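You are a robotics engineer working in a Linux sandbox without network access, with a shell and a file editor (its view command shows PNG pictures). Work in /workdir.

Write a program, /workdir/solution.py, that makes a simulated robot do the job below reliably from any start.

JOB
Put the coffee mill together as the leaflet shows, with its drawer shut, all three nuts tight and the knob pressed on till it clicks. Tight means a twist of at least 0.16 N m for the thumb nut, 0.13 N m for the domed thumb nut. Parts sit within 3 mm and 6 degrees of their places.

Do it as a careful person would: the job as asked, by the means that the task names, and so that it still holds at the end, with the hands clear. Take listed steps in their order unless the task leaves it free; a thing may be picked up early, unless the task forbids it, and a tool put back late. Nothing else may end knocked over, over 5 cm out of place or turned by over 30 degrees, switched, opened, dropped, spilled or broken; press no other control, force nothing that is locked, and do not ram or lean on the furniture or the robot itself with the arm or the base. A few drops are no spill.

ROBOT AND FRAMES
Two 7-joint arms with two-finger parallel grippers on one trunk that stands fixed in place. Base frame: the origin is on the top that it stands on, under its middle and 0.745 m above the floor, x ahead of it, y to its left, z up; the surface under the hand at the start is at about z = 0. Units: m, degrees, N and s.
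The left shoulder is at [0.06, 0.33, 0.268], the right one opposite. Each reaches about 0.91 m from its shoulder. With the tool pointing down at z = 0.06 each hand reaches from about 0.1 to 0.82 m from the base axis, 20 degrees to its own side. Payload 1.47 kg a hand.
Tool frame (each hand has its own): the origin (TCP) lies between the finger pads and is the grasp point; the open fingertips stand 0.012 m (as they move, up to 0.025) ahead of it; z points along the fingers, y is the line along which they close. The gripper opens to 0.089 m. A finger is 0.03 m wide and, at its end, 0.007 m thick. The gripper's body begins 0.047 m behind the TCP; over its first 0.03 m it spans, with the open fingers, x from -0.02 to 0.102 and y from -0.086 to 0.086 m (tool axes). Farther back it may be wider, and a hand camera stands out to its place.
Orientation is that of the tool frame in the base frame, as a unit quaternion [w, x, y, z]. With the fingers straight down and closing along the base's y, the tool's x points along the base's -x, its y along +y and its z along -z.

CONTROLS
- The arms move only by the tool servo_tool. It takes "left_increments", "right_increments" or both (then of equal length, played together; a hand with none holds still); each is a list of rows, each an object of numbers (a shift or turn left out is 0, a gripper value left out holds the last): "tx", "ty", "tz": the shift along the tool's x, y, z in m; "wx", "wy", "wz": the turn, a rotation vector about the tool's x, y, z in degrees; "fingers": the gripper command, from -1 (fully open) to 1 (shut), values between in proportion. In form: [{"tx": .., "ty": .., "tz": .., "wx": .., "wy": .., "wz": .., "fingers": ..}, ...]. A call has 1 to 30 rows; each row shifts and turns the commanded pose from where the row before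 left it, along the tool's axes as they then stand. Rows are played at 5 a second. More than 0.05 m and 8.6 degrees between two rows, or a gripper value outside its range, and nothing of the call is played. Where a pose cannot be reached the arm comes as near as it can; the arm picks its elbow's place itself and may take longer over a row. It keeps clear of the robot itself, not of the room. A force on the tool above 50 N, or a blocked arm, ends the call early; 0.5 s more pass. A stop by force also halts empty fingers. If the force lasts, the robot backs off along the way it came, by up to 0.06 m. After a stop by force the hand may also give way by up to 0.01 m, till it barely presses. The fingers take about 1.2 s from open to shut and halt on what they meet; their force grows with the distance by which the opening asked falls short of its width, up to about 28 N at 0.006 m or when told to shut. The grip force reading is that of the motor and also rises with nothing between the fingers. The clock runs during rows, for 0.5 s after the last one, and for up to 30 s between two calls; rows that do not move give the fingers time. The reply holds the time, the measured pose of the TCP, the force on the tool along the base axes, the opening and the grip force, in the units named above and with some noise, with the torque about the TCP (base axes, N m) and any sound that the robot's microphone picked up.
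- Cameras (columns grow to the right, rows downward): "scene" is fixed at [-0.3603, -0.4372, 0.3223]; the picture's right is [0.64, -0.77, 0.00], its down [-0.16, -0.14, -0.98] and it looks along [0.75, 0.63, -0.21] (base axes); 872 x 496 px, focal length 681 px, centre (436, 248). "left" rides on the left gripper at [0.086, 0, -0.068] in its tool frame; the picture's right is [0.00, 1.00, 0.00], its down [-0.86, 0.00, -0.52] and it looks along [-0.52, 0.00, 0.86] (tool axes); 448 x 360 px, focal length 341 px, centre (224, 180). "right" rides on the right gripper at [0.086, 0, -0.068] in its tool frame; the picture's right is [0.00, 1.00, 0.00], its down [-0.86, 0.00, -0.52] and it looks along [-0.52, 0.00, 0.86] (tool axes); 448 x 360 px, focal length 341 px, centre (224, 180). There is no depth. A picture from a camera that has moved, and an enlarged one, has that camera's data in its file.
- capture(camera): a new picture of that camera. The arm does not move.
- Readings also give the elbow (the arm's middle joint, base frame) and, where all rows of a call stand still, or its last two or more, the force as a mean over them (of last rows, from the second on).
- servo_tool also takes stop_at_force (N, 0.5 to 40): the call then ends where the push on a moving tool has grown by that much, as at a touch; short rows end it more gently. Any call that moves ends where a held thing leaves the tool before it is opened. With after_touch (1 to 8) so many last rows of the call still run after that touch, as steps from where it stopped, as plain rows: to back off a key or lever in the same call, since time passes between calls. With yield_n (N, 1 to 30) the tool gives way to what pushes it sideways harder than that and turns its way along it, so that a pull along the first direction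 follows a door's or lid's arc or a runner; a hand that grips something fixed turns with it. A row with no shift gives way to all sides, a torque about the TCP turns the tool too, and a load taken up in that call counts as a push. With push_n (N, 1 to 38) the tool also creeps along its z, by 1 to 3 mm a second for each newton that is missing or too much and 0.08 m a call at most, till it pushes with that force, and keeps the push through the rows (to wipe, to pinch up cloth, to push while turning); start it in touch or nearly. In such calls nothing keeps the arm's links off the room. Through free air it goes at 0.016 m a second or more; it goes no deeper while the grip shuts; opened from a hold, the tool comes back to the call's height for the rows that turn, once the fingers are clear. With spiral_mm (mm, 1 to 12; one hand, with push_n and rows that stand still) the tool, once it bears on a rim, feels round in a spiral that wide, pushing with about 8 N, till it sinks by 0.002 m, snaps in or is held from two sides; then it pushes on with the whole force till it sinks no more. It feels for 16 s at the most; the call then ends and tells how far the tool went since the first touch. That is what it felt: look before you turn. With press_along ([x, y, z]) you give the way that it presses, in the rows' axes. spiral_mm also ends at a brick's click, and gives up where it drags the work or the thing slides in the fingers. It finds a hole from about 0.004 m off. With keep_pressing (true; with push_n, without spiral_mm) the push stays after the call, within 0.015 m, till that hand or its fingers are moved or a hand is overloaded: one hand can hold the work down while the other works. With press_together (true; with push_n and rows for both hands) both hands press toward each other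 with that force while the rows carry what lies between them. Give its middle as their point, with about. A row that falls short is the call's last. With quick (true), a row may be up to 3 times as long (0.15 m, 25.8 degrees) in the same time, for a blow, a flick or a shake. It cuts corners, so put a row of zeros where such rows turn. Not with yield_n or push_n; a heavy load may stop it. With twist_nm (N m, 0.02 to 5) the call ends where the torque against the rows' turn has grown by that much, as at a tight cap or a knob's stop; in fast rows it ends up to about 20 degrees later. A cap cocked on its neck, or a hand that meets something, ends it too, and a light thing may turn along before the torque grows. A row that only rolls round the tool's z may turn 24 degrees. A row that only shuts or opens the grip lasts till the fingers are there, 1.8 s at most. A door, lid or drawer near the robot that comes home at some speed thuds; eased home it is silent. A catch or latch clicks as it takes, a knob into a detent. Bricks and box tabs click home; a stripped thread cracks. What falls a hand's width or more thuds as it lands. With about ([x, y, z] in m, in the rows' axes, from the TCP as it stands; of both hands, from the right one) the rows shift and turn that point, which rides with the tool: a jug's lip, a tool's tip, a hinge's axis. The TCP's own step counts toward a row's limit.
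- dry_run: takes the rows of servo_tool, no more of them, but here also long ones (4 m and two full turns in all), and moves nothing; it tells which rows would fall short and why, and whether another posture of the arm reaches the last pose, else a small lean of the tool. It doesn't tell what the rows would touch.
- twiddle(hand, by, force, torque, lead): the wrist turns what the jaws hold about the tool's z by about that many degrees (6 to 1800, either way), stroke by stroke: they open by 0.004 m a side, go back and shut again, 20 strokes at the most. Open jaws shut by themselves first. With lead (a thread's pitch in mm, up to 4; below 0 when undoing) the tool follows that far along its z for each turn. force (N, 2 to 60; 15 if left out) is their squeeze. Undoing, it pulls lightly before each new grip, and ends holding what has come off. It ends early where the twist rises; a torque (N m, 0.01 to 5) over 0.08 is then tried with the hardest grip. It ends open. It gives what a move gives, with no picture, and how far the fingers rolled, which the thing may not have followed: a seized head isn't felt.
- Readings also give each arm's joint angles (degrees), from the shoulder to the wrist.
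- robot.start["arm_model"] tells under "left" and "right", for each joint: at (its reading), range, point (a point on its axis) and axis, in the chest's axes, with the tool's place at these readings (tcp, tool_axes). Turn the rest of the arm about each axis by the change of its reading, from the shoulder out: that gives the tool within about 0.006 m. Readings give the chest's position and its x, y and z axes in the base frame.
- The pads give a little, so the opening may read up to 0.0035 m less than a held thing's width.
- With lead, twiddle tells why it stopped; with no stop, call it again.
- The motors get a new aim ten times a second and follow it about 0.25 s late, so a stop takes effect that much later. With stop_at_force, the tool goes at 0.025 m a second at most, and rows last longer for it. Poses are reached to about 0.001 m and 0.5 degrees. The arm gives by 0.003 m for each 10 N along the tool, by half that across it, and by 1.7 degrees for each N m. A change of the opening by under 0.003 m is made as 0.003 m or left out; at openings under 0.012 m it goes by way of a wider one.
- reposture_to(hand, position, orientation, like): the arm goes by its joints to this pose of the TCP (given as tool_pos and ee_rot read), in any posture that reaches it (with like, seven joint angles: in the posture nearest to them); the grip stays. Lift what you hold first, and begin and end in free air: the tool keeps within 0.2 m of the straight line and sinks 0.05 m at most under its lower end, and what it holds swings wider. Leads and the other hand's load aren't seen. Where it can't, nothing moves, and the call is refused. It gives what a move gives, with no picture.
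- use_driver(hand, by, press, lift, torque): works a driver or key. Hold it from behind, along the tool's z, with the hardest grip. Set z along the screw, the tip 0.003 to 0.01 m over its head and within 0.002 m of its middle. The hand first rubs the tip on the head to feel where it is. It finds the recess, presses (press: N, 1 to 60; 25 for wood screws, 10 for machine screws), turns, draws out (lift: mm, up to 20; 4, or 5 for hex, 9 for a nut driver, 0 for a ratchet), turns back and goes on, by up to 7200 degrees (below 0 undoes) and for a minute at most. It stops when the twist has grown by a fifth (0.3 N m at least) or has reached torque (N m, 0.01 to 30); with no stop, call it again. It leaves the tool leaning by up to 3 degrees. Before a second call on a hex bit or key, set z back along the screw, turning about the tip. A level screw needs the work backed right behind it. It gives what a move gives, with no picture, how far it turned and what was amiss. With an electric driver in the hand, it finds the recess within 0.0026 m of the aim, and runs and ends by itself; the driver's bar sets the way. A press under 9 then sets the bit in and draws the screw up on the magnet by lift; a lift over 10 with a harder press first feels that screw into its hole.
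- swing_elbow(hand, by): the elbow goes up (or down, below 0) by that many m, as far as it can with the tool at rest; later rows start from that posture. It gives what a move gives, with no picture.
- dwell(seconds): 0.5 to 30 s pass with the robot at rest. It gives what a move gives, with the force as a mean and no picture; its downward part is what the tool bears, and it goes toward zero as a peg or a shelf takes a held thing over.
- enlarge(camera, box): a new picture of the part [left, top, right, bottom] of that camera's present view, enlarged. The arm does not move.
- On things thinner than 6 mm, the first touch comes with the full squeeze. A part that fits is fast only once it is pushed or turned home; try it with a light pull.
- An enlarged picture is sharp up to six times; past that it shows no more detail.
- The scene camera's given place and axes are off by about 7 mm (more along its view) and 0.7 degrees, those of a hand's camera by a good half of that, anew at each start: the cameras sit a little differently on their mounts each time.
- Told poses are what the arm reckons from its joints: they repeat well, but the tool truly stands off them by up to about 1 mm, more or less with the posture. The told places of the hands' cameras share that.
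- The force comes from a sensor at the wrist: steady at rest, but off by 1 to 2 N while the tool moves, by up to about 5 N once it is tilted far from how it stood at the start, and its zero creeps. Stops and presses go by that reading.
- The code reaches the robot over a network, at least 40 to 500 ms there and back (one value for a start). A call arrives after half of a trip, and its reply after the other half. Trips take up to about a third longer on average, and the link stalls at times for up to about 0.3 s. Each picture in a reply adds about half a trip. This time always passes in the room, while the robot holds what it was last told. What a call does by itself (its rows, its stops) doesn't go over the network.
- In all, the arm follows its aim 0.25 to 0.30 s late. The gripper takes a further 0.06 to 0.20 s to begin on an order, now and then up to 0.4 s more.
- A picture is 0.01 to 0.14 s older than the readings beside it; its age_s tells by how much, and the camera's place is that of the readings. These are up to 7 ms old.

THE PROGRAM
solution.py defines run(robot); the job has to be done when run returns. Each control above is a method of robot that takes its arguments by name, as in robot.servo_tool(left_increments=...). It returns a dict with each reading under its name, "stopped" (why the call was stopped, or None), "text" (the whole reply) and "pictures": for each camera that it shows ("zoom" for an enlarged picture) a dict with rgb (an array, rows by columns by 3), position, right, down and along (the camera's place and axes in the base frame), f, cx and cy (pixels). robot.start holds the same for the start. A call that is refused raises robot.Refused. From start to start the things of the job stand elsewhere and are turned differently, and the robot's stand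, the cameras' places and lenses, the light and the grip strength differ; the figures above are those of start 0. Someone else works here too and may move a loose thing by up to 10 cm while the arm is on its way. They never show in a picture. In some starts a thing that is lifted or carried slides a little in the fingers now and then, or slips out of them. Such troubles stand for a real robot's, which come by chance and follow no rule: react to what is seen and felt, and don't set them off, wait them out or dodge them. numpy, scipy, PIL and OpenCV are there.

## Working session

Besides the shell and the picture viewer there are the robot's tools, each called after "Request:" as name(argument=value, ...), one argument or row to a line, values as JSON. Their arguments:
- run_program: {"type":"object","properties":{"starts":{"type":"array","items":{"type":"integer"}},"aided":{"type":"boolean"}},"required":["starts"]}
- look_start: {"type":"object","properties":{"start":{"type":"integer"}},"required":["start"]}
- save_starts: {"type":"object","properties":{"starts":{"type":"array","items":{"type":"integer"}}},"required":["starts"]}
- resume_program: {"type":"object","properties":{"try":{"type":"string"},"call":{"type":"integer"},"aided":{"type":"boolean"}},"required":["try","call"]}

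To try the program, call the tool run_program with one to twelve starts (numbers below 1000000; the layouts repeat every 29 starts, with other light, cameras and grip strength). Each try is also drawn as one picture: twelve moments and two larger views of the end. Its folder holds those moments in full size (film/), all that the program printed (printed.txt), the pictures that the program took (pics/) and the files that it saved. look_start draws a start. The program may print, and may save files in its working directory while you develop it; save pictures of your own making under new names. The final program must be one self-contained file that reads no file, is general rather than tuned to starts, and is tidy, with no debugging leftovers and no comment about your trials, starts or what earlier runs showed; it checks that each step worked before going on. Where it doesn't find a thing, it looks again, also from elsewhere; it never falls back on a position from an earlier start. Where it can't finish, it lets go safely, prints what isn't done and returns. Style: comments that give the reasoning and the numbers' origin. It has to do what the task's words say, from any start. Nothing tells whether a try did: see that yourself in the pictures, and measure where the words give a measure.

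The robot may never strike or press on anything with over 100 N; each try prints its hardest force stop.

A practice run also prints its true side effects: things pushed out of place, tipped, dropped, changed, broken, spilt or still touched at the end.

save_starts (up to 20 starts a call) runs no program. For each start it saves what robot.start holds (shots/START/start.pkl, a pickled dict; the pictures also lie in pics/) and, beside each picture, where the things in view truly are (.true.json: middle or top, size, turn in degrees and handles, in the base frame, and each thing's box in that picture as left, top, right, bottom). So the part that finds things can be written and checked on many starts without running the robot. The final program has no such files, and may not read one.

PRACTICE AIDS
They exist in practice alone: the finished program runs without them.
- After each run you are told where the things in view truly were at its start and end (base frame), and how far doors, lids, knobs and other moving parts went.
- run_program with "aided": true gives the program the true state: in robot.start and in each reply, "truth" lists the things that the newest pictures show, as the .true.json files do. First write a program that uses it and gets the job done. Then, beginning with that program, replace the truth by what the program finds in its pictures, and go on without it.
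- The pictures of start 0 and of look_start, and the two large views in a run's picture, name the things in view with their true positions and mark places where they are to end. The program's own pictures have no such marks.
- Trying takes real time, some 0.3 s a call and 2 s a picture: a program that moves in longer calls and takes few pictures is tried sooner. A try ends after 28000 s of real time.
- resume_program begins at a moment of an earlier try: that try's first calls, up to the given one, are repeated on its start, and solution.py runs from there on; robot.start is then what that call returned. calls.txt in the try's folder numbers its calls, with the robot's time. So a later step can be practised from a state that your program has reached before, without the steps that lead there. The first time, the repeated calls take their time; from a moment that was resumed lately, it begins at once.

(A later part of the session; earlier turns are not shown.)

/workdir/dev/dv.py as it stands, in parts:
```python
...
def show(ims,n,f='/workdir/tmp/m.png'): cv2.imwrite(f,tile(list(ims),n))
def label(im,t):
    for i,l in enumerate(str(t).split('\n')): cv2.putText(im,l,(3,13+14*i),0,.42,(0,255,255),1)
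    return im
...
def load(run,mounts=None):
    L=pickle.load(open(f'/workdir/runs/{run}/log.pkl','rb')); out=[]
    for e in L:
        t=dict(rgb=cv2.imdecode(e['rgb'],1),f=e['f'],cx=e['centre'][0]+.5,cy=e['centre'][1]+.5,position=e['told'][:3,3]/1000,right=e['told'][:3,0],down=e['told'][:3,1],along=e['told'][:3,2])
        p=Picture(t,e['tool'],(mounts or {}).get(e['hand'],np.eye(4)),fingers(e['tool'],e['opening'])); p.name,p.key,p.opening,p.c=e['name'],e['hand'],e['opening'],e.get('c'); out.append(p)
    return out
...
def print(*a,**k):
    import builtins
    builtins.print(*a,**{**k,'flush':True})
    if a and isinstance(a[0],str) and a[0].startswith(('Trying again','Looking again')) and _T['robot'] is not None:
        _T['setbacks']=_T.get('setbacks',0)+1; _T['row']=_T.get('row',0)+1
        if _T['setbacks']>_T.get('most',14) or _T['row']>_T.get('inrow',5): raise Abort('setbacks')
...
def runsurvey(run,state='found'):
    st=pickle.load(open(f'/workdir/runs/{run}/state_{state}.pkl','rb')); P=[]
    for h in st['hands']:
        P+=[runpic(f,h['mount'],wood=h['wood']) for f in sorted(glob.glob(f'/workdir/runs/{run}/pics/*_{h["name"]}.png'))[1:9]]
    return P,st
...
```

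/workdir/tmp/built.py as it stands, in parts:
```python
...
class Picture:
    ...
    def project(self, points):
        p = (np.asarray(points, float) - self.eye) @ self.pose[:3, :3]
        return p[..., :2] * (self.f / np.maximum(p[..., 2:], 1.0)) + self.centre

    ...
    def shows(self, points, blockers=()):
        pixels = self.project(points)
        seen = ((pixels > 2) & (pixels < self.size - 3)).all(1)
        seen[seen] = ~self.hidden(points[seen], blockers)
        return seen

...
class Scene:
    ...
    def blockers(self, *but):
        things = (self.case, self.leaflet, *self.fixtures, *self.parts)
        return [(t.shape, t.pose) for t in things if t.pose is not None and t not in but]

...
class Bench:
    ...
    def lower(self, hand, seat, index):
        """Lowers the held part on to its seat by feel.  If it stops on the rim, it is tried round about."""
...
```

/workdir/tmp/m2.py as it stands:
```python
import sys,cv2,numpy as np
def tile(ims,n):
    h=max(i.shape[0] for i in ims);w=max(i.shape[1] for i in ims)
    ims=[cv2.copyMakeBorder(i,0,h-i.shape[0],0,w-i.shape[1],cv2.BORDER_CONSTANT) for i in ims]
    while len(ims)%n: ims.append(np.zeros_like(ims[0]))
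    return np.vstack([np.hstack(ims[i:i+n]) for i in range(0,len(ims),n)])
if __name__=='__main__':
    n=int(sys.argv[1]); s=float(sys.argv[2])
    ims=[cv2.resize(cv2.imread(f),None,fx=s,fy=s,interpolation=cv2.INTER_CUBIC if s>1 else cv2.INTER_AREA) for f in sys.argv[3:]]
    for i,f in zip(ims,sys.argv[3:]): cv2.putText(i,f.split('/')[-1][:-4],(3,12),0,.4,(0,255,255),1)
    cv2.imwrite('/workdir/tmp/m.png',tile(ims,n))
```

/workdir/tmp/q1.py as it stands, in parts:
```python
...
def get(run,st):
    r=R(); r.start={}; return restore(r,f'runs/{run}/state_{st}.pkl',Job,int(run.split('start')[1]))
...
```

```bash
cd /workdir && cat dev/dv.py dev/full.py dev/mock.py dev/mockall.sh dev/build.py; cat tmp/q1.py tmp/q2.py
```

```text
"""dev helpers: loads src pieces into one namespace"""
import glob,pickle,sys,json,time,os
_ns=globals()
for _f in sorted(glob.glob('/workdir/src/*.py')):
    exec(compile(open(_f).read(),_f,'exec'),_ns)
sys.path.insert(0,'/workdir/tmp')
from m2 import tile
np.set_printoptions(precision=2,suppress=True,linewidth=170)
def toolpose(s,h):
    q=s[h+'_ee_rot']; T=shift(np.array(s[h+'_tool_pos'])*1000); T[:3,:3]=Rotation.from_quat([*q[1:],q[0]]).as_matrix(); return T
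def overlay(pic,items,k=2,flip=True,most=900,gain=1.0,crop=None):
    im=cv2.resize(np.clip(pic.rgb[:,:,::-1]*gain,0,255).astype(np.uint8),None,fx=k,fy=k,interpolation=cv2.INTER_CUBIC)
    for sh,po in items:
        _,px,_=outline(sh,po,pic,most)
        for u,v in px: 
            a,b=int(round((u+.5)*k-.5)),int(round((v+.5)*k-.5))
            im[b,a]=(0,255,0)
            if k>1.4: im[b,a-1]=(0,255,0)
    if crop is not None:
        c=pic.project(crop[0])*k; r=int(crop[1]*pic.scale(crop[0])*k)
        im=cv2.resize(cv2.getRectSubPix(im,(2*r,2*r),(float(c[0]),float(c[1]))),(crop[2],crop[2]),interpolation=cv2.INTER_AREA)
    return im[::-1,::-1].copy() if flip else im
def show(ims,n,f='/workdir/tmp/m.png'): cv2.imwrite(f,tile(list(ims),n))
def label(im,t):
    for i,l in enumerate(str(t).split('\n')): cv2.putText(im,l,(3,13+14*i),0,.42,(0,255,255),1)
    return im
from scipy.spatial import cKDTree
def shapefit(make,P,groups,free=None,reaches=(3,2,1.2,.8,.6,.5,.4),mounts=None,slack=(10,10,10,20,20,20),cell=.5,most=700,verbose=True,psig=3):
    """groups: list of [pose, pictures, (slack)]; mounts: dict key->4x4 to be refined (pictures have .key)"""
    P=dict(P); free=list(P) if free is None else free; keys=list(mounts or {})
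    ng=len(groups); n=len(free)+6*ng+6*len(keys)
    firsts=[g[0].copy() for g in groups]
    for reach in reaches:
        S=Shape(*make(P),cell=cell)
        L0=np.concatenate([p.lines() for p in make(P)])
        cnt=np.ceil(norm(L0[:,1]-L0[:,0],axis=1)/(2.5*cell)).astype(int); sh=np.concatenate([(np.arange(k)+.5)/k for k in cnt])[:,None]
        def dense(L): L=np.repeat(L,cnt,0); return L[:,0]+sh*(L[:,1]-L[:,0])
        D0=dense(L0); tree=cKDTree(D0); dD=[]
        for k in free:
            L1=np.concatenate([p.lines() for p in make({**P,k:P[k]+.001})]); dD.append((dense(L1)-D0)/.001)
        R,O,W=[],[],[]
        prior=np.zeros(n); pull=np.zeros(n); prior[:len(free)]=1/psig**2
        for gi,g in enumerate(groups):
            pose,pics=g[:2]; mid=apply(pose,S.middle); o=len(free)+6*gi
            prior[o:o+6]=1/np.array(g[2] if len(g)>2 else slack,float)**2
            pull[o:o+6]=prior[o:o+6]*np.r_[apply(firsts[gi],S.middle)-mid,rotvec(firsts[gi]@inv(pose))]
            for p in pics:
                x,d,off,c=match(S,pose,p,reach,most)
                if not len(x): continue
                r=np.zeros((len(x),n)); idx=tree.query(apply(inv(pose),x))[1]
                for j in range(len(free)): r[:,j]=((dD[j][idx]@pose[:3,:3].T)*d).sum(1)
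                r[:,o:o+6]=motion_rows(x,d,mid)
                if keys:
                    m=len(free)+6*ng+6*keys.index(p.key); A=p.pose[:3,:3]
                    r[:,m:m+6]=-motion_rows((x-p.eye)@A,d@A,np.zeros(3))
                R.append(r);O.append(off);W.append(c)
        prior[len(free)+6*ng:]=np.tile([1/25]*3+[1]*3,len(keys))
        R,O,W=map(np.concatenate,(R,O,W))
        st=solve(R,O,W/(2*reach)**2,np.diag(prior),pull,.4*reach)
        for j,k in enumerate(free): P[k]+=st[j]
        for gi,g in enumerate(groups):
            s=st[len(free)+6*gi:][:6]; g[0]=shift(s[:3])@spun(g[0],apply(g[0],S.middle),s[3:])
        for ki,k in enumerate(keys):
            s=st[len(free)+6*ng+6*ki:][:6]; mounts[k]=mounts[k]@shift(s[:3])@turn(s[3:])
        if keys:
            for g in groups:
                for p in g[1]: p.set_mount(mounts[p.key])
    if verbose:
        print({k:round(float(v),2) for k,v in P.items()}); e=np.abs(O-R@st)
        print('median resid',np.median(e[W>.5]).round(3),'clear',W.mean().round(2))
        for g in groups: print(' pose',g[0][:3,3],rotvec(g[0]))
        for k in keys: print(' mount',k,mounts[k][:3,3],rotvec(mounts[k]))
    return P,Shape(*make(P),cell=cell)

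def load(run,mounts=None):
    L=pickle.load(open(f'/workdir/runs/{run}/log.pkl','rb')); out=[]
    for e in L:
        t=dict(rgb=cv2.imdecode(e['rgb'],1),f=e['f'],cx=e['centre'][0]+.5,cy=e['centre'][1]+.5,position=e['told'][:3,3]/1000,right=e['told'][:3,0],down=e['told'][:3,1],along=e['told'][:3,2])
        p=Picture(t,e['tool'],(mounts or {}).get(e['hand'],np.eye(4)),fingers(e['tool'],e['opening'])); p.name,p.key,p.opening,p.c=e['name'],e['hand'],e['opening'],e.get('c'); out.append(p)
    return out
def truth(s):
    T={}
    for f in glob.glob(f'/workdir/shots/{s%29}/pics/*.true.json'):
        for t in json.load(open(f))['things']: T[t['name'],tuple(t['centre'])]=t
    return list(T.values())
RUNS=sorted(d.split('/')[-2] for d in glob.glob('/workdir/runs/009*/log.pkl')+glob.glob('/workdir/runs/010*/log.pkl'))
NAMES={'grounds drawer':DRAWER,'burr spindle':SPINDLE,'burr ring':RING,'copper hopper':HOPPER,'bridge bar':BRIDGE,'half lid':LID,'notched wheel':WHEEL,'mill crank':CRANK,'thumb nut':NUT,'crank knob':KNOB,'domed thumb nut':DOME}
def tilt(T): return angle(T[:3,2],Z)
_T={'n':0,'robot':None}
def trace(*a,show=None):
    rb=_T['robot']; tag=''
    if show is not None and rb is not None:
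        _T['n']+=1; tag=f"[v{_T['n']}]"
        ims=[overlay(p,show[1],1,most=350) for p in show[0]]; cv2.imwrite(f"v{_T['n']}.jpg",tile(ims,len(ims)))
    print(f"#{rb.n}" if rb else '',*[round(float(x),2) if isinstance(x,(float,np.floating)) else np.round(x,1) if isinstance(x,np.ndarray) else x for x in a],tag,flush=True)
class Abort(BaseException): pass
def print(*a,**k):
    import builtins
    builtins.print(*a,**{**k,'flush':True})
    if a and isinstance(a[0],str) and a[0].startswith(('Trying again','Looking again')) and _T['robot'] is not None:
        _T['setbacks']=_T.get('setbacks',0)+1; _T['row']=_T.get('row',0)+1
        if _T['setbacks']>_T.get('most',14) or _T['row']>_T.get('inrow',5): raise Abort('setbacks')
class Counted:
    def __init__(s,robot,n=0): s._r=robot; s.n=n; s.start=robot.start; s.Refused=robot.Refused; _T['robot']=s; s.last=s.truth=None
    def __getattr__(s,k):
        f=getattr(s._r,k)
        def g(**kw):
            if time.time()-_T['t0']>_T.get('limit',4500): raise Abort('real time')
            s.n+=1; a={x:(f'{len(y)} rows' if x.endswith('increments') else y) for x,y in kw.items()}
            try: s.last=r=f(**kw)
            except s.Refused as e:
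                open('log.txt','a').write(f'#{s.n} {k} {a} REFUSED {e}\n'); raise
            if r.get('truth'): s.truth={i:x for i,x in enumerate(r['truth'])}
            t=r.get('text',''); t=t[:t.find('truth')] if 'truth' in t else t
            open('log.txt','a').write(f'#{s.n} {k} {a} stopped={r.get("stopped")} | '+t.replace('\n',' | ')+'\n'); return r
        return g
def save(b,name):
    sc=b.scene; kind=lambda t:[k for k in('BOARD','HOLDER','BATTENS') if _ns[k] is t.shape][0]
    st=dict(done=[p.done for p in sc.parts],arm_model=_T['robot'].start['arm_model'],wide={k:_T['robot'].start['pictures'][k] for k in('left','right')},parts=[(p.pose,p.due) for p in sc.parts],case=sc.case.pose,leaflet=sc.leaflet.pose,boards=[(kind(t),t.pose) for t in sc.boards],bare=sc.bare,cloth=getattr(sc,'cloth',None),
      hands=[{k:(sc.parts.index(v) if k=='part' and v else v) for k,v in vars(h).items() if k not in('robot','readings','joints')} for h in b.hands],readings={k:v for k,v in b.hands[0].readings.items() if k!='pictures'})
    b.hands[0].servo([{}]); n=_T['robot'].n
    pickle.dump(st,open(f'state_{name}.pkl','wb')); print(f'=== saved {name} at call {n}  t={b.hands[0].readings["t"]} cpu={time.process_time():.0f}',flush=True)
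def restore(robot,path,cls,start):
    st=pickle.load(open(path,'rb')); s0=pickle.load(open(f'/workdir/shots/{start%29}/start.pkl','rb'))
    robot.start={**s0,**st['readings'],**{k:v for k,v in robot.start.items() if k!='pictures' and v is not None}}; robot.start['pictures']=st.get('wide') or s0['pictures']
    if 'arm_model' in st: robot.start['arm_model']=st['arm_model']
    b=cls(robot); sc=b.scene
    for p,d in zip(sc.parts,st.get('done',())): p.done=d
    for p,(T,f) in zip(sc.parts,st['parts']): p.pose,p.due=T,(None if f is False else f)
    sc.case.pose,sc.leaflet.pose,sc.bare=st['case'],st['leaflet'],st['bare']; sc.boards=[Thing(k,_ns[k],T) for k,T in st['boards']]
    if st.get('cloth') is not None: sc.cloth=st['cloth']
    for h,d in zip(b.hands,st['hands']):
        vars(h).update(d); h.part=sc.parts[d['part']] if d['part'] is not None else None
    return b
def report(b):
    for p in b.scene.parts: print(p.name,'MISSING' if p.pose is None else (p.middle.round().tolist(),round(tilt_of(p.pose))),end='; ')
    print([ (t.pose[:2,3].round().tolist(),t.shape is HOLDER) for t in b.scene.boards[1::2]],None if b.scene.leaflet.pose is None else b.scene.leaflet.pose[:2,3])
def runpic(f,mount=np.eye(4),opening=FULL_OPEN,wood=None):
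    j=json.load(open(f[:-4]+'.json')); j['rgb']=cv2.imread(f)[:,:,::-1].copy()
    p=Picture(j,None,mount,(),wood); p.tool=p.told@inv(CAMERA); p.blockers=fingers(p.tool,opening); p.file=f; return p
def runsurvey(run,state='found'):
    st=pickle.load(open(f'/workdir/runs/{run}/state_{state}.pkl','rb')); P=[]
    for h in st['hands']:
        P+=[runpic(f,h['mount'],wood=h['wood']) for f in sorted(glob.glob(f'/workdir/runs/{run}/pics/*_{h["name"]}.png'))[1:9]]
    return P,st
def logpics(run):
    """pictures of a run with call number, hand and opening, matched to log.txt"""
    d=glob.glob(f'/workdir/runs/{run}*')[0]; import re
    files=[f for f in sorted(glob.glob(d+'/pics/*.png'),key=lambda f:int(os.path.basename(f).split('_')[0])) if not os.path.basename(f).startswith('000')]
    ev=[]; op={'left':FULL_OPEN,'right':FULL_OPEN}
    for l in open(d+'/log.txt'):
        for h in op:
            m=re.search(h+r'_gripper_width: ([-0-9.]+)',l)
            if m: op[h]=float(np.clip(1000*float(m.group(1)),0,FULL_OPEN))
        m=re.match(r"#(\d+) (capture|enlarge) \{'camera': '(\w+)'",l)
        if m and 'REFUSED' not in l: ev.append((int(m.group(1)),m.group(3),op.get(m.group(3))))
    return {n:(f,h,o) for (n,h,o),f in zip(ev,files[-len(ev):])}
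def getpics(run,calls,st):
    L=logpics(run); H={h['name']:h for h in st['hands']}; out=[]
    for n in calls:
        if n in L:
            f,h,o=L[n]; p=runpic(f,H[h]['mount'],o,H[h]['wood']); p.key=h; p.n=n; p.f0=p.f; out.append(p)
    return out

def truth_of(name):
    rb=_T['robot']; out=[]
    for t in (getattr(rb,'truth',None) or {}).values():
        if name.split()[-1] in t['name'] or 'case' in t['name']: out.append((t['name'].split()[-1],[round(1000*x) for x in t['centre']],t.get('yaw',t.get('turn'))))
    return out

class Skipped(Thing):
    done=property(lambda s:True,lambda s,v:None)
def checkpoint(b,part):
    if _T['robot'] is None: return
    import resource
    if part is None:
        report(b)
        for p in b.scene.parts:
            if p.name in _T.get('skip',()): p.__class__=Skipped
    if part is None or part.done:
        _T['row']=0
        save(b,'found' if part is None else f's{b.scene.parts.index(part)}'); print('real',round(time.time()-_T.setdefault('t0',time.time())),'MB',resource.getrusage(0).ru_maxrss//1024,flush=True)
        if _T.get('until','')==(part.name if part else 'found'): raise Abort('as planned')
_T['t0']=time.time()
import os; os.environ['OMP_NUM_THREADS']=os.environ['OPENBLAS_NUM_THREADS']='1'
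import sys,json; sys.path.insert(0,'/workdir/dev')
import dv
dv.cv2.setNumThreads(1)
def run(robot):
    cfg=json.load(open('/workdir/dev/cfg.json')); start=os.getcwd().split('start')[-1]
    dv._T.update({**cfg['all'],**cfg.get(start,{})})
    if dv._T.get('doubt'):
        hs=dv.Bench.has_slid; dv.Bench.has_slid=lambda b,h:hs(b,h) or not h.doubt
    try: dv.run(dv.Counted(robot))
    except dv.Abort as e: print('ABORT',e)
    print('real',round(dv.time.time()-dv._T['t0']),'cpu',round(dv.time.process_time()))
"""kinematic mock: runs the job on a found state without the simulator. usage: mock.py RUN [state]"""
import os; os.environ['OMP_NUM_THREADS']=os.environ['OPENBLAS_NUM_THREADS']='1'
import sys; sys.path.insert(0,'/workdir/dev')
import dv
from dv import *
class Refused(Exception): pass
class Mock:
    Refused=Refused
    def __init__(s): s.start={}; s.n=0; s.worst={}
    def attach(s,b):
        s.b=b; s.q={h.name:h.read('joint angles') for h in b.hands}; s.T={h.name:h.reckoned for h in b.hands}; s.w={h.name:h.opening for h in b.hands}; s.H={h.name:h for h in b.hands}; s.stop=0
        for h in b.hands: h.error=np.zeros(3),np.zeros(3)
    def reply(s,stopped=None,text=''):
        r={'stopped':stopped,'text':text}; s.n+=1
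        for k,T in s.T.items(): r.update({k+'_tool_pos':T[:3,3]/1000,k+'_ee_rot':np.roll(Rotation.from_matrix(T[:3,:3]).as_quat(),1),k+'_joint angles':s.q[k],k+'_gripper_width':s.w[k]/1000,k+'_wrist_force':np.zeros(3)})
        return r
    def watch(s,k,q):
        h=s.H[k]; bones=h.joints.bones(q)[:-4]; sc=s.b.scene
        g=gap(bones,[x for x in sc.solids(h.part) if x[0] not in(FOOT,ARM_BASE)],90)
        o=s.b.other(h); d=KDTree(o.joints.bones(s.q[o.name])).query(h.joints.bones(q))[0].min()
        for key,v in(('room',g),('arms',d)):
            if v<s.worst.get(key,(1e9,))[0]: s.worst[key]=(round(v),k,s.step)+((q.round().tolist(),[f.name for f in __import__('traceback').extract_stack()[-9:-3]]) if v<65 else ())
    def play(s,k,rows,dry=False):
        T,q=s.T[k],s.q[k]
        for i,r in enumerate(rows):
            N=T@shift(*[1000*r.get(a,0) for a in('tx','ty','tz')])@turn([r.get(a,0) for a in('wx','wy','wz')])
            for P in (between(T,N,30)[1:] if apart(T,N)>(1e-6,1e-6) else []):
                q2=s.H[k].joints.solve(P,q)
                if q2 is None:
                    if not dry: print('   SHORT',k,P[:3,3],q,[f.name for f in __import__('traceback').extract_stack()[-8:-4]]); s.T[k],s.q[k]=T,q
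                    return False
                q=q2
            T=N
            if not dry:
                if 'fingers' in r: s.w[k]=max(FULL_OPEN*(1-r['fingers'])/2,s.stop if r['fingers']>.9 else 0)
                if i%3==0: s.watch(k,q)
        if not dry: s.T[k],s.q[k]=T,q
        return True
    def servo_tool(s,push_n=None,**kw):
        k='left' if 'left_increments' in kw else 'right'
        return s.reply(None if s.play(k,kw[k+'_increments']) else 'short','heard: snap' if push_n else '')
    def dry_run(s,**kw):
        k='left' if 'left_increments' in kw else 'right'
        return {'text':'ok' if s.play(k,kw[k+'_increments'],True) else 'fall short'}
    def reposture_to(s,hand,position,orientation,like):
        a,c=s.q[hand],np.array(like)
        for t in np.linspace(0,1,8): s.watch(hand,a+t*(c-a))
        s.q[hand]=c; s.T[hand]=s.H[hand].joints.forward(c); return s.reply()
    def twiddle(s,hand,by,lead,torque):
        s.play(hand,[{'tz':by/360000*lead}]); return s.reply('torque asked' if torque>SNUG and s.b.nut_low(s.T[hand]) else None)
class Pic:
    def __init__(s,T): s.eye=(T@CAMERA)[:3,3]; s.blockers=[]
Hand.look=lambda h,*a:Pic(h.pose)
dv.fit=lambda shape,pose,*a,**k:pose
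dv.agreement=lambda *a,**k:.8
dv.levelled=lambda shape,pose,*a:pose
Bench.see_in_hand=lambda b,h,near,**k:(.8,near)
dv.scan=lambda shape,pose,shifts,*a,**k:-norm(shifts,axis=1)-1000*(apart(pose,R.b.scene.parts[[p.shape for p in R.b.scene.parts].index(shape)].pose)[1]>99)
if os.environ.get('DOUBT'):
    Bench.has_slid=lambda b,h:True
    _lt=Bench.look_twice
    def lt(b,hand,shots,blockers,watching=False):
        r=_lt(b,hand,shots,blockers,watching)
        if watching:
            p=b.other(hand).part; P=apply(p.pose,p.shape.skin[:60])
            vis=[round(1-np.any([s.hides(apply(inv(at),P),apply(inv(at),q.eye)) for s,at in blockers],axis=0).mean(),1) for q in r[0]]
            R.vis=getattr(R,'vis',[])+[f"{p.name.split()[-1]} {vis[0]}/{vis[1]} {angle(r[0][0].eye-p.middle,r[0][1].eye-p.middle):.0f}"]
        return r
    Bench.look_twice=lt
_pick=Bench.pick
def pick(b,part,plan):
    R.stop=plan.width
    try: _pick(b,part,plan)
    finally: R.stop=0
Bench.pick=pick
def lower(b,h,seat,i):
    for st in(*seat.way[-3 if h.part.shape is DRAWER else -2:],None): h.move(seat.pose(i,st)@inv(h.hold))
Bench.lower=lower; Job.slide_in=lower
def look_again(b,t):
    b.look_closer(t.middle,t.shape.radius+22); ti=tilt_of(t.pose); a=t.pose[:3,2]
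    t.pose=spun(t.pose,t.middle,swing(a,Z if ti<45 else -Z if ti>120 else a*[1,1,0]))
    for _ in range(5): t.pose=shift(z=-2)@t.pose; T=b.scene.rested(t.shape,t.pose); t.pose,stop=T,T is not t.pose; 
    P=apply(t.pose,t.shape.points); on=any(bd.shape is BOARD and bd.shape.exact(apply(inv(bd.pose),[[*t.middle[:2],5]]))[0]<0 for bd in b.scene.boards)
    t.pose=shift(z=on*BOARD_TOP-P[:,2].min())@t.pose
Bench.look_again=look_again
def look_for(b,t,p): t.pose=KEEP[t]
Bench.look_for=look_for
_lose=Thing.lose; KEEP={}
def lose(t): KEEP[t]=t.pose; _lose(t)
Thing.lose=lose
def square(b):
    b.look_closer(apply(b.spindle.pose,SQUARE.middle),14); b.sq=getattr(b,'sq',0)+1; return 30 if b.sq==1 else 0
Job.measure_square=square
def crank(b):
    b.look_closer(b.crank_at(0)[:3,3],92,[])
    if getattr(b,'pointing',0): b.crank.pose=b.crank_at(CRANK_HEADING+(8 if b.pointing==1 else 0)); b.pointing+=1
    if b.knob.due is not None: b.knob.pose=b.crank.pose@shift(CRANK_ARM,0,11)
    return heading(b.in_mill(b.crank)[:,0])
Job.measure_crank=crank
_pc=Job.point_crank
def pc(b): b.pointing=1; _pc(b); b.pointing=0
Job.point_crank=pc
Job.nut_low=lambda b,T:any(n.due is not None and norm((n.pose-T)[:2,3])<5 and T[2,3]<(b.scene.case.pose@n.due)[2,3]+n.sites[0].pose[2,3]-n.sites[0].band/2+tip_ahead(n.sites[0].width)+1.5 for n in(*b.nuts,b.dome))
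out=[]
def trace(*a,show=None):
    if a[0] in('plan','setting down','making room','nudge','to seat','holding'): out.append(' '.join(str(round(x,1) if isinstance(x,float) else np.round(x) if isinstance(x,np.ndarray) else x) for x in (a[:8] if a[0]=='plan' and a[1]=='drawer' else a[:6] if a[0]=='plan' else a)))
def checkpoint(b,part):
    R.step=part.name
    if part.done:
        t=time.process_time(); line=' | '.join(out); out.clear()
        if len(sys.argv)>3 or 'down' in line or 'room' in line or 'nudge' in line or 'Trying' in line or t-R.t>18 or part.name=='drawer' or any(float(x)>6 for x in re.findall(r'(?:left|right|holding) (\d+\.\d)',line)): print('  ',f'[{t-R.t:.0f}s]',line)
        R.t=t
import re,builtins
def pr(*a,**k):
    out.append(' '.join(map(str,a))); R.bad=getattr(R,'bad',0)+1
    if R.bad>3: print('   STUCK',R.step,' | '.join(out)[:900]); os._exit(0)
dv.trace,dv.checkpoint,dv.print=trace,checkpoint,pr
import functools,faulthandler; faulthandler.dump_traceback_later(int(os.environ.get('FH',280)),exit=True)
run=sys.argv[1]; R=Mock(); print=functools.partial(builtins.print,flush=True)
b=restore(R,f'/workdir/runs/{run}/state_{sys.argv[2] if len(sys.argv)>2 else "found"}.pkl',Job,int(run.split('start')[1])); R.attach(b); R.t=time.process_time(); R.step='start'
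for p in b.scene.parts:
    if p.due is None:
        if p.shape is KNOB and abs(tilt_of(p.pose)-90)<25: p.pose=spun(p.pose,p.middle,swing(p.pose[:3,2],p.pose[:3,2]*[1,1,0]))
        p.pose=b.scene.rested(p.shape,p.pose)
if os.environ.get('FUZZ'):
    from q2 import upto
    rng=np.random.default_rng(int(os.environ['FUZZ'])); runs=[d.split('/')[3] for d in sorted(glob.glob('/workdir/runs/02[5-8]_start*/state_found.pkl'))]
    for trial in range(int(os.environ.get('N',12))):
        k=int(rng.choice(eval(os.environ.get('K','[1,2,5,5,9,11,11,12,12]')))); run=rng.choice(runs); b0=upto(run,k); R=Mock(); R.start=b0.hands[0].robot.start; b=b0
        for h in b.hands: h.robot=R
        R.attach(b); R.step='start'; p=b.scene.parts[k]; sc=b.scene
        ti=rng.choice({SPINDLE:[90],KNOB:[90],RING:[0,90,180],WHEEL:[0,90],NUT:[0,90,180],DOME:[0,90,180]}.get(p.shape,[0])); home=p.middle
        while True:
            T=turn(Z,rng.uniform(0,360))@turn(Y,ti); xy=home[:2]+rng.uniform(-90,90,2); T=shift(*(xy-apply(T,p.shape.middle)[:2]),-lowest(p.shape,T))@T
            P=apply(T,p.shape.skin); ins=np.mean([max(bd.shape.exact(apply(inv(bd.pose),P*[1,1,0]+[0,0,5])).__lt__(0).mean() for bd in sc.boards if bd.shape is BOARD)])
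            T=shift(z=10*(ins>.9))@T
            if sc.is_bare(np.r_[xy,0]) and gap(apply(T,p.shape.skin)+Z,sc.solids(p))>.5 and min(norm(xy-h.shoulder[:2]) for h in b.hands)>170 and xy[0]>150: break
        p.pose=T; t0=time.process_time(); out.clear(); ok=False; m=p.middle
        for n in range(6):
            try:
                if p.pose is None: p.pose=KEEP[p]
                b.bring(p)
            except Setback as e: out.append('!!'+str(e))
            if p.due is not None: ok=True; break
        print('ok ' if ok else 'BAD',run,p.name,ti,m.round(),f'n={n+1} {time.process_time()-t0:.0f}s',R.worst.get('room',[0])[0],' | '.join(o.replace(p.name+' ','') for o in out if 'inf' not in o)[:260] if n or not ok else '')
    os._exit(0)
print(run); b.assemble(); b.stand_clear()
if hasattr(R,'vis'): print('   vis',', '.join(R.vis))
if out: print('   LEFT',' | '.join(out)[:1500])
print('   ->',[p.name for p in b.scene.parts if not p.done] or 'done','calls',R.n,'cpu',round(time.process_time()),R.worst,flush=True)
#!/bin/bash
cd /workdir
R=${@:-$(ls -d runs/02[5-9]_start*/state_found.pkl | cut -d/ -f2)}
echo $R | tr ' ' '\n' | xargs -P2 -I{} sh -c 'timeout 500 python3 dev/mock.py {} > tmp/mk/{}.txt 2>&1'
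for r in $R; do cut -c1-700 tmp/mk/$r.txt; done
"""concatenates src into one file, without dev hooks"""
import glob,ast,sys,re
out=[]
for f in sorted(glob.glob('/workdir/src/*.py')):
    s=open(f).read(); lines=s.split('\n'); drop=set()
    for node in ast.walk(ast.parse(s)):
        if isinstance(node,ast.Expr) and isinstance(node.value,ast.Call) and getattr(node.value.func,'id','') in('trace','checkpoint'):
            drop|=set(range(node.lineno-1,node.end_lineno))
    out.append('\n'.join(l for i,l in enumerate(lines) if i not in drop).strip('\n'))
s='\n\n\n'.join(out)+'\n'; ast.parse(s)
open(sys.argv[1] if len(sys.argv)>1 else '/workdir/solution.py','w').write(s); print(len(s.split('\n')),'lines')
import sys; sys.path.insert(0,'dev')
from dv import *
import dv
class R:
    start={}; Refused=ValueError
def get(run,st):
    r=R(); r.start={}; return restore(r,f'runs/{run}/state_{st}.pkl',Job,int(run.split('start')[1]))
if __name__=='__main__':
    b=get('026_start4','s4'); w=b.scene.parts[9]; print(w.pose, tilt_of(w.pose)); print(b.spindle.pose)
    t=time.time(); p=best_plan(b.scene,b.hands,w,b.seat_for(w)); print(p and p.cost,time.time()-t)
    b=get('026_start5','s11'); k=b.knob; print(k.pose,tilt_of(k.pose),lowest(KNOB,k.pose))
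    for t in b.scene.parts: print(t.name,t.middle,round(tilt_of(t.pose)))
    t=time.time(); p=best_plan(b.scene,b.hands,k,b.seat_for(k)); print(p and (p.cost,p.hand.name),time.time()-t)
    print([h.pose[:3,3] for h in b.hands], len(hull(30)))
import sys; sys.path.insert(0,'tmp')
from q1 import *
def upto(run,k):
    b=get(run,'found'); sc=b.scene
    for p in sc.parts:
        if p.shape is KNOB and abs(tilt_of(p.pose)-90)<25: p.pose=spun(p.pose,p.middle,swing(p.pose[:3,2],p.pose[:3,2]*[1,1,0]))
        p.pose=sc.rested(p.shape,p.pose)
    for p in sc.parts[:k]:
        if p.shape is DRAWER: p.due=shift(-CASE_HALF,0,PLINTH_TOP)
        elif p.shape is CRANK: p.due=inv(sc.case.pose)@b.crank_at(CRANK_HEADING)
        else:
            s=b.seat_for(p); p.due=inv(sc.case.pose)@s.base.pose@s.places[0]
        p.pose=sc.case.pose@p.due; p.done=True
    return b
def plot(b,f='tmp/m.png',extra=()):
    sc=b.scene; k=.9; im=np.full((int(760*k),int(1300*k),3),255,np.uint8)
    def px(P): return np.c_[(700-P[:,1])*k,(700-P[:,0])*k].astype(int)
    for (u,v) in px(CELLS[~sc.bare]): cv2.circle(im,(u,v),2,(225,225,225),-1)
    for sh,po in sc.solids():
        if sh is WALL: continue
        for u,v in px(apply(po,sh.points)): cv2.circle(im,(u,v),0,(0,0,0),-1)
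    for P in extra:
        for u,v in px(np.atleast_2d(P)): cv2.circle(im,(u,v),3,(0,0,255),-1)
    for x in range(0,700,100): cv2.putText(im,str(x),(2,int((700-x)*k)),0,.4,(255,0,0),1)
    for y in range(-500,700,100): cv2.putText(im,str(y),(int((700-y)*k),12),0,.4,(255,0,0),1)
    if f: cv2.imwrite(f,im)
    return im
if __name__=='__main__':
    ims=[]
    for run,k in(('027_start6',12),('027_start9',12),('028_start27',5),('027_start2',5)):
        b=upto(run,k)
        for p in b.scene.parts[k:k+2]: print(run,p.name,p.middle,p.pose[:3,2],round(tilt_of(p.pose)),'low',round(lowest(p.shape,p.pose),1),'spots',b.scene.free_spots(p,[]))
        print(' case',b.scene.case.pose[:2,3],heading(b.scene.case.pose[:,0]))
        ims.append(cv2.resize(plot(b,None,[b.scene.parts[k].middle]+b.scene.free_spots(b.scene.parts[k],[])),None,fx=.7,fy=.7,interpolation=cv2.INTER_AREA))
    show(ims,2)
```

```bash
cd /workdir && ls runs/032_start60 | head -30; ls runs/032_start60/film | head; cat > tmp/c1.py <<'E'
import sys; sys.path.insert(0,'tmp')
from q2 import *
ims=[]
for run in sys.argv[1:]:
    P,st=runsurvey(run); b=get(run,'found'); sc=b.scene
    bl=sc.blockers()
    pts=(CELLS+5*Z).reshape(-1,3); rgb=np.zeros((len(pts),3)); cnt=np.zeros(len(pts))
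    for p in P:
        s=p.shows(pts,[x for x in bl if x[0].radius>90]); u,v=np.rint(p.project(pts[s])).astype(int).T; rgb[s]+=p.rgb[v,u]; cnt[s]+=1
    im=(rgb/np.maximum(cnt,1)[:,None]).reshape(*CELLS.shape[:2],3)[:,:,::-1].astype(np.uint8)
    bare=np.dstack([sc.bare*255]*3).astype(np.uint8)
    ims.append(label(cv2.resize(np.hstack([im[::-1,::-1],bare[::-1,::-1]]),None,fx=1.5,fy=1.5),run))
show(ims,1)
E
python3 tmp/c1.py 032_start60 032_start41 032_start56 032_start43
```

```text
calls.txt
film
film.png
log.txt
pics
printed.txt
solution.py
state_found.pkl
state_s0.pkl
state_s1.pkl
state_s2.pkl
state_s3.pkl
state_s4.pkl
v1.jpg
v10.jpg
v11.jpg
v12.jpg
v13.jpg
v14.jpg
v15.jpg
v16.jpg
v17.jpg
v18.jpg
v19.jpg
v2.jpg
v20.jpg
v21.jpg
v22.jpg
v23.jpg
v24.jpg
00_0s.png
01_34s.png
02_85s.png
03_141s.png
04_229s.png
05_319s.png
06_503s.png
07_741s.png
08_914s.png
09_1072s.png
```

View /workdir/tmp/m.png

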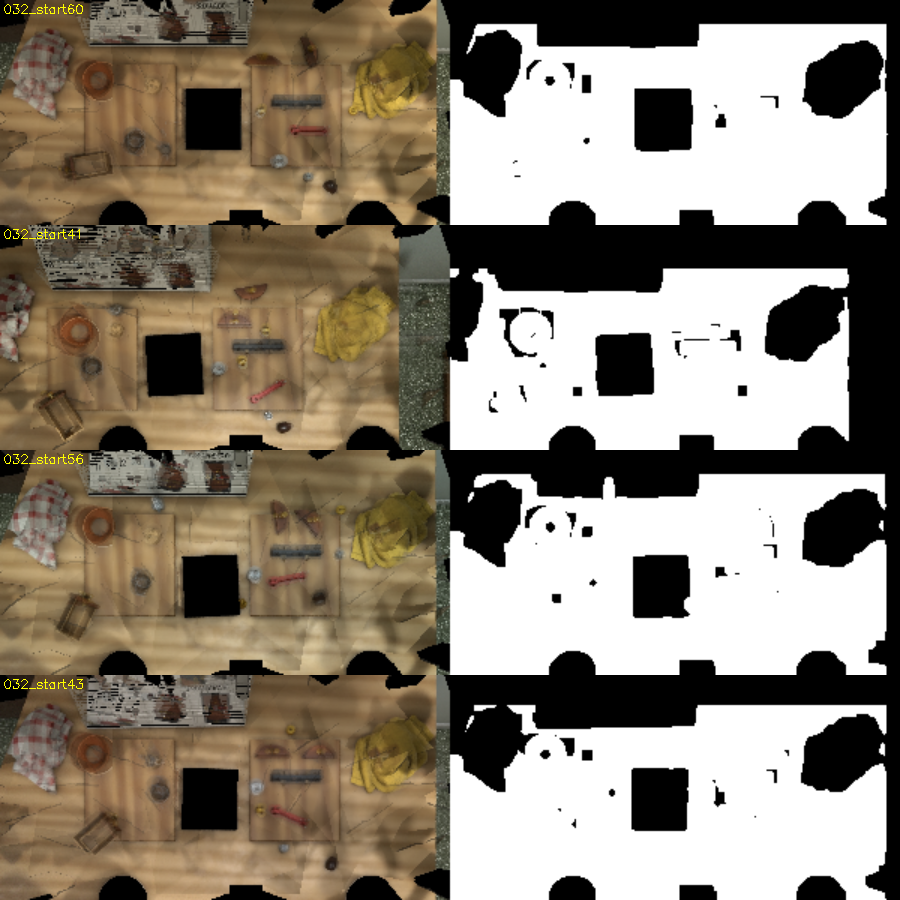

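```bash
cd /workdir && grep -v "^#[0-9]* \(case\|base\|in hand\|candidate\|mount\)" runs/032_start60/printed.txt | cut -c1-210 | sed -n 1,140p
```

```text
#45 refused [[ -23.4  -37.9   -0.9  133.3   -0.4   84.3 -134.1]
 [  78.6    1.1   -0.   116.6    0.1   62.3  -71.5]] 
#49 refused [[ -19.6  -38.    -3.6  133.5   -2.    84.2 -132.3]
 [  78.6    0.8   -0.   115.8    0.1   63.4  -71.5]] 
#53 refused [[  -4.6  -39.5  -13.9  133.3   -8.7   85.  -124.7]
 [  78.6   -0.5   -0.   111.4    0.1   69.1  -71.5]] 
drawer ([218.0, 423.0, 30.0], 0); spindle ([258.0, 212.0, 67.0], 0); burr ring ([283.0, 294.0, 25.0], 0); hopper ([443.0, 392.0, 31.0], 0); bridge bar ([379.0, -132.0, 22.0], 2); thumb nut ([363.0, -283.0, 9.0]
=== saved found at call 174  t=268.8 cpu=66
real 305 MB 409
#174 to seat drawer 1.6 tilt 30 
#174 plan drawer left 1.6 tilt 30 grip [31.9  0.  32.7] 14 
#185 before pick 0.62 [ 0.2 -2.  -1.9] 0.0 [v1]
#190 gripped False 56.1 56 [-0.8  0.3  0.4] 
#214 plinth [ 0.3 -0.9 -2.9] [0.2 0.6 0.3] 
#219 slid [ 0.   0.7 -1.1] [-0.1  0.6 -0.1] 
#228 pushed left [-1.8  0.7 -0.6] [-6.6 -1.6  0.4] 
#241 inspect drawer [0.77, 0.77] [-0.2 -1.1 -0. ] 0.2 [('case', [340, 90, 71], -90.0), ('drawer', [318, 89, 32], -90.0)] [v7]
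=== saved s0 at call 242  t=368.5 cpu=69
real 426 MB 409
#242 to seat spindle 0.0 tilt 0 
#242 plan spindle right 0.0 tilt 0 grip [-0.   0.  81.8] 14 
#255 before pick 0.7 [-1.4 -1.6 -0.4] 0.0 [v8]
#263 gripped False 9.9 9.8 [ 0.2 -0.5  0.7] 
#294 fed True [0.5 0.8 0.1] 
#308 inspect spindle [0.63, 0.63] [0.2 0.2 0.2] 0.0 [('case', [340, 90, 71], -90.0), ('spindle', [348, 90, 109], -93.0)] [v16]
=== saved s1 at call 309  t=434.4 cpu=72
real 505 MB 409
#309 to seat burr ring 3.2 tilt 30 
#309 plan burr ring right 3.2 tilt 30 grip [-0.4  0.  42.7] 14 
#320 before pick 0.81 [-1.6 -1.7 -0.7] 0.0 [v17]
#328 gripped False 45.6 46 [ 0.1 -0.9  1. ] 
#359 fed True [ 0.3 -0.1 11. ] 
#366 felt round [1.2 0.  0. ] 0.0 [-0.3 -0.2 10.7] [-0.5 -0.7 -1.1] 
Trying again, as the burr ring doesn't go on.
#369 to seat burr ring 2.2 tilt 30 
#388 watched 0.81 [-0.  -0.7 -0.8] [ 0.1 -2.8 -0. ] [v26]
Trying again, as the burr ring has slid too far in the fingers.
#389 setting down [348. 268.  10.] 0.0 None 
#399 fed True [0.1 0.3 3.3] 
#409 set down burr ring 0.83 [ 0.5  1.5 -3.2] 0 [v30]
#409 to seat burr ring 3.4 tilt 30 
#409 plan burr ring left 3.4 tilt 30 grip [-0.4  0.  42.7] 14 
#418 before pick 0.88 [-0.9 -0.4 -0.9] 0.0 [v31]
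#423 gripped False 45.6 46 [-0.8 -0.1  0.3] 
#454 fed True [ 0.  -0.6 11.6] 
#461 felt round [1.2 0.  0. ] 0.0 [-0.2 -0.4 11.5] [-1.   0.1 -1.5] 
Trying again, as the burr ring doesn't go on.
#464 to seat burr ring 1.6 tilt 30 
#480 watched 0.78 [ 2.8 -0.5 -0.8] [-0.3  4.8  0.2] [v40]
#491 fed True [ 0.4 -0.1  0.3] 
#505 inspect burr ring [0.89, 0.89] [-0.1 -0.4 -0.3] 0.0 [('case', [340, 90, 71], -90.0), ('ring', [348, 90, 80], -122.0)] [v46]
=== saved s2 at call 506  t=745.1 cpu=141
real 1029 MB 409
#506 to seat hopper 1.2 tilt 0 
#506 plan hopper left 1.2 tilt 0 grip [-0.  43.  57.6] 14 
#519 before pick 0.81 [-0.5 -0.2 -0.4] 0.0 [v47]
#527 gripped False 5.6 5.6 [ 0.1  0.2 -0.3] 
#558 fed True [ 0.  -0.5 -0.1] 
#570 centring hopper 0.9 -0.13 [-0.1 -0.5 79.9] [-0.1 -0.5 79.9] [v55]
#580 inspect hopper [0.86, 0.87] [-0.1 -0.6 -0. ] 0.1 [('case', [340, 90, 71], -90.0), ('hopper', [348, 90, 101], -61.0), ('board', [350, 310, 13], -90.0)] [v57]
=== saved s3 at call 581  t=825.5 cpu=148
real 1143 MB 409
#581 to seat bridge bar 0.2 tilt 0 
#581 plan bridge bar right 0.2 tilt 2 grip [-0.  -0.  22.3] 14 
#595 before pick 0.84 [ 0.   0.3 -0.5] 0.0 [v58]
#603 gripped False 22.0 22 [ 0.6 -0.1  0.4] 
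#631 fed True [0.6 0.  0. ] 
#645 centring bridge bar 0.83 0.93 [  0.8   0.7 122. ] [-0.1 -0.3 80.1] [v66]
#666 centring bridge bar 0.8 -0.4 [ -0.5   0.8 122. ] [-0.1 -0.1 80.2] [v68]
#678 inspect bridge bar [0.81, 0.81] [-0.4  0.4 -0.3] 0.3 [('case', [340, 90, 71], -90.0), ('bar', [347, 91, 126], -90.0)] [v70]
=== saved s4 at call 679  t=927.2 cpu=152
real 1274 MB 409
#679 setting down [ 293.8 -322.5   19.6] 105.0 None 
#679 plan thumb nut right 8.2 tilt 36 grip [ -9.1   0.  -14.3] 14 
#692 before pick 0.91 [-0.   0.7  0.1] 172.1 [v71]
#700 gripped False 23.9 23.2 [-0.5 -0.2  0.5] 
#711 fed False [-0.4  1.   0. ] 
#717 set down thumb nut 0.86 [ -4.6  15.5 -10.4] 180 [v73]
#717 nudge thumb nut [45.  0.  0.] 0.25 20.0 
#735 set down thumb nut 0.79 [-10.4  -4.4   0.1] 180 [v74]
#735 nudge thumb nut [43.5 11.6  0. ] 0.25 20.0 
#754 set down thumb nut 0.81 [-5.8 -3.3  0.3] 180 [v75]
#754 setting down [339.2 267.2  34.6] 105.0 None 
#754 plan thumb nut left 9.2 tilt 30 grip [ -2.8   0.  -15.8] 14 
#768 before pick 0.91 [1.1 0.1 0.9] 180.0 [v76]
#775 gripped False 24.5 23.2 [-0.2 -0.1  5.5] 
#792 fed False [-0.1 -0.6  0.3] 
#799 set down thumb nut 0.88 [-18.5  -8.4 -16.2] 0 [v78]
#799 to seat thumb nut 0.9 tilt 0 
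#799 plan thumb nut left 0.9 tilt 0 grip [-0.   0.  28.9] 14 
#810 before pick 0.89 [-0.2 -0.4 -0.9] 0.0 [v79]
#818 gripped False 23.9 23.2 [-0.4 -0.2  1.2] 
#850 watched 0.76 [ 2.4 -0.4 -0.3] [ 0.2  0.1 -0. ] [v83]
Trying again, as the case is nowhere to be seen.
#937 to seat thumb nut 0.0 tilt 0 
#947 watched 0.78 [-4.   1.7  0.3] [ 0.2 -0.  -0. ] [v86]
Trying again, as the case is nowhere to be seen.
#1042 fed True [ 0.2 -0.   3.5] 
#1049 set down thumb nut 0.88 [ 0.6  2.1 -3.4] 0 [v89]
Not fitted: thumb nut, thumb nut, half lid, half lid, notched wheel, crank, domed nut, knob.
real 3512 cpu 236
```

```bash
cd /workdir && ls shots/2/pics; python3 - <<'E'
import json,glob
for s in (2,):
    T={}
    for f in glob.glob(f'shots/{s}/pics/*.true.json'):
        for t in json.load(open(f))['things']: T[t['name'],tuple(t['centre'])]=t
    for t in T.values(): print(t['name'],[round(1000*x) for x in t['centre']],[round(1000*x) for x in t['size']],t.get('yaw'))
for s in range(29):
    T={}
    for f in glob.glob(f'shots/{s}/pics/*.true.json'):
        for t in json.load(open(f))['things']: T[t['name']]=t
    print(s,[(k[:6],[round(1000*x) for x in t['centre']],[round(1000*x) for x in t['size']]) for k,t in T.items() if 'shirt' in k.lower() or 'towel' in k or 'tee' in k or 'cloth' in k])
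E
python3 tmp/m2.py 2 1 runs/032_start60/v71.jpg runs/032_start60/v73.jpg runs/032_start60/v75.jpg runs/032_start60/v76.jpg
```

```text
000_left.json
000_left.png
000_left.true.json
000_right.json
000_right.png
000_right.true.json
000_scene.json
000_scene.png
000_scene.true.json
mill case [340, 90, 71] [148, 164, 142] -90.0
grounds drawer [218, 422, 30] [68, 117, 39] -170.0
burr spindle [257, 212, 66] [32, 32, 112] 13.0
burr ring [282, 294, 24] [46, 46, 28] 71.0
copper hopper [442, 392, 31] [92, 92, 42] -77.0
bridge bar [380, -130, 22] [134, 22, 8] -90.0
half lid [500, -41, 18] [91, 35, 27] -93.0
half lid [521, -169, 18] [91, 35, 27] -164.0
notched wheel [225, -84, 16] [34, 34, 12] 146.0
mill crank [308, -163, 22] [99, 22, 23] -90.0
thumb nut [357, -35, 17] [24, 24, 14] 12.0
thumb nut [365, -281, 8] [24, 24, 14] 168.0
crank knob [160, -220, 14] [27, 27, 36] -142.0
domed thumb nut [184, -161, 10] [22, 22, 20] 44.0
crank board [350, -130, 9] [240, 270, 18] -90.0
mill leaflet [630, 210, 133] [420, 193, 265] -90.0Traceback (most recent call last):
  File "<stdin>", line 11, in <module>
KeyError: 'size'
```

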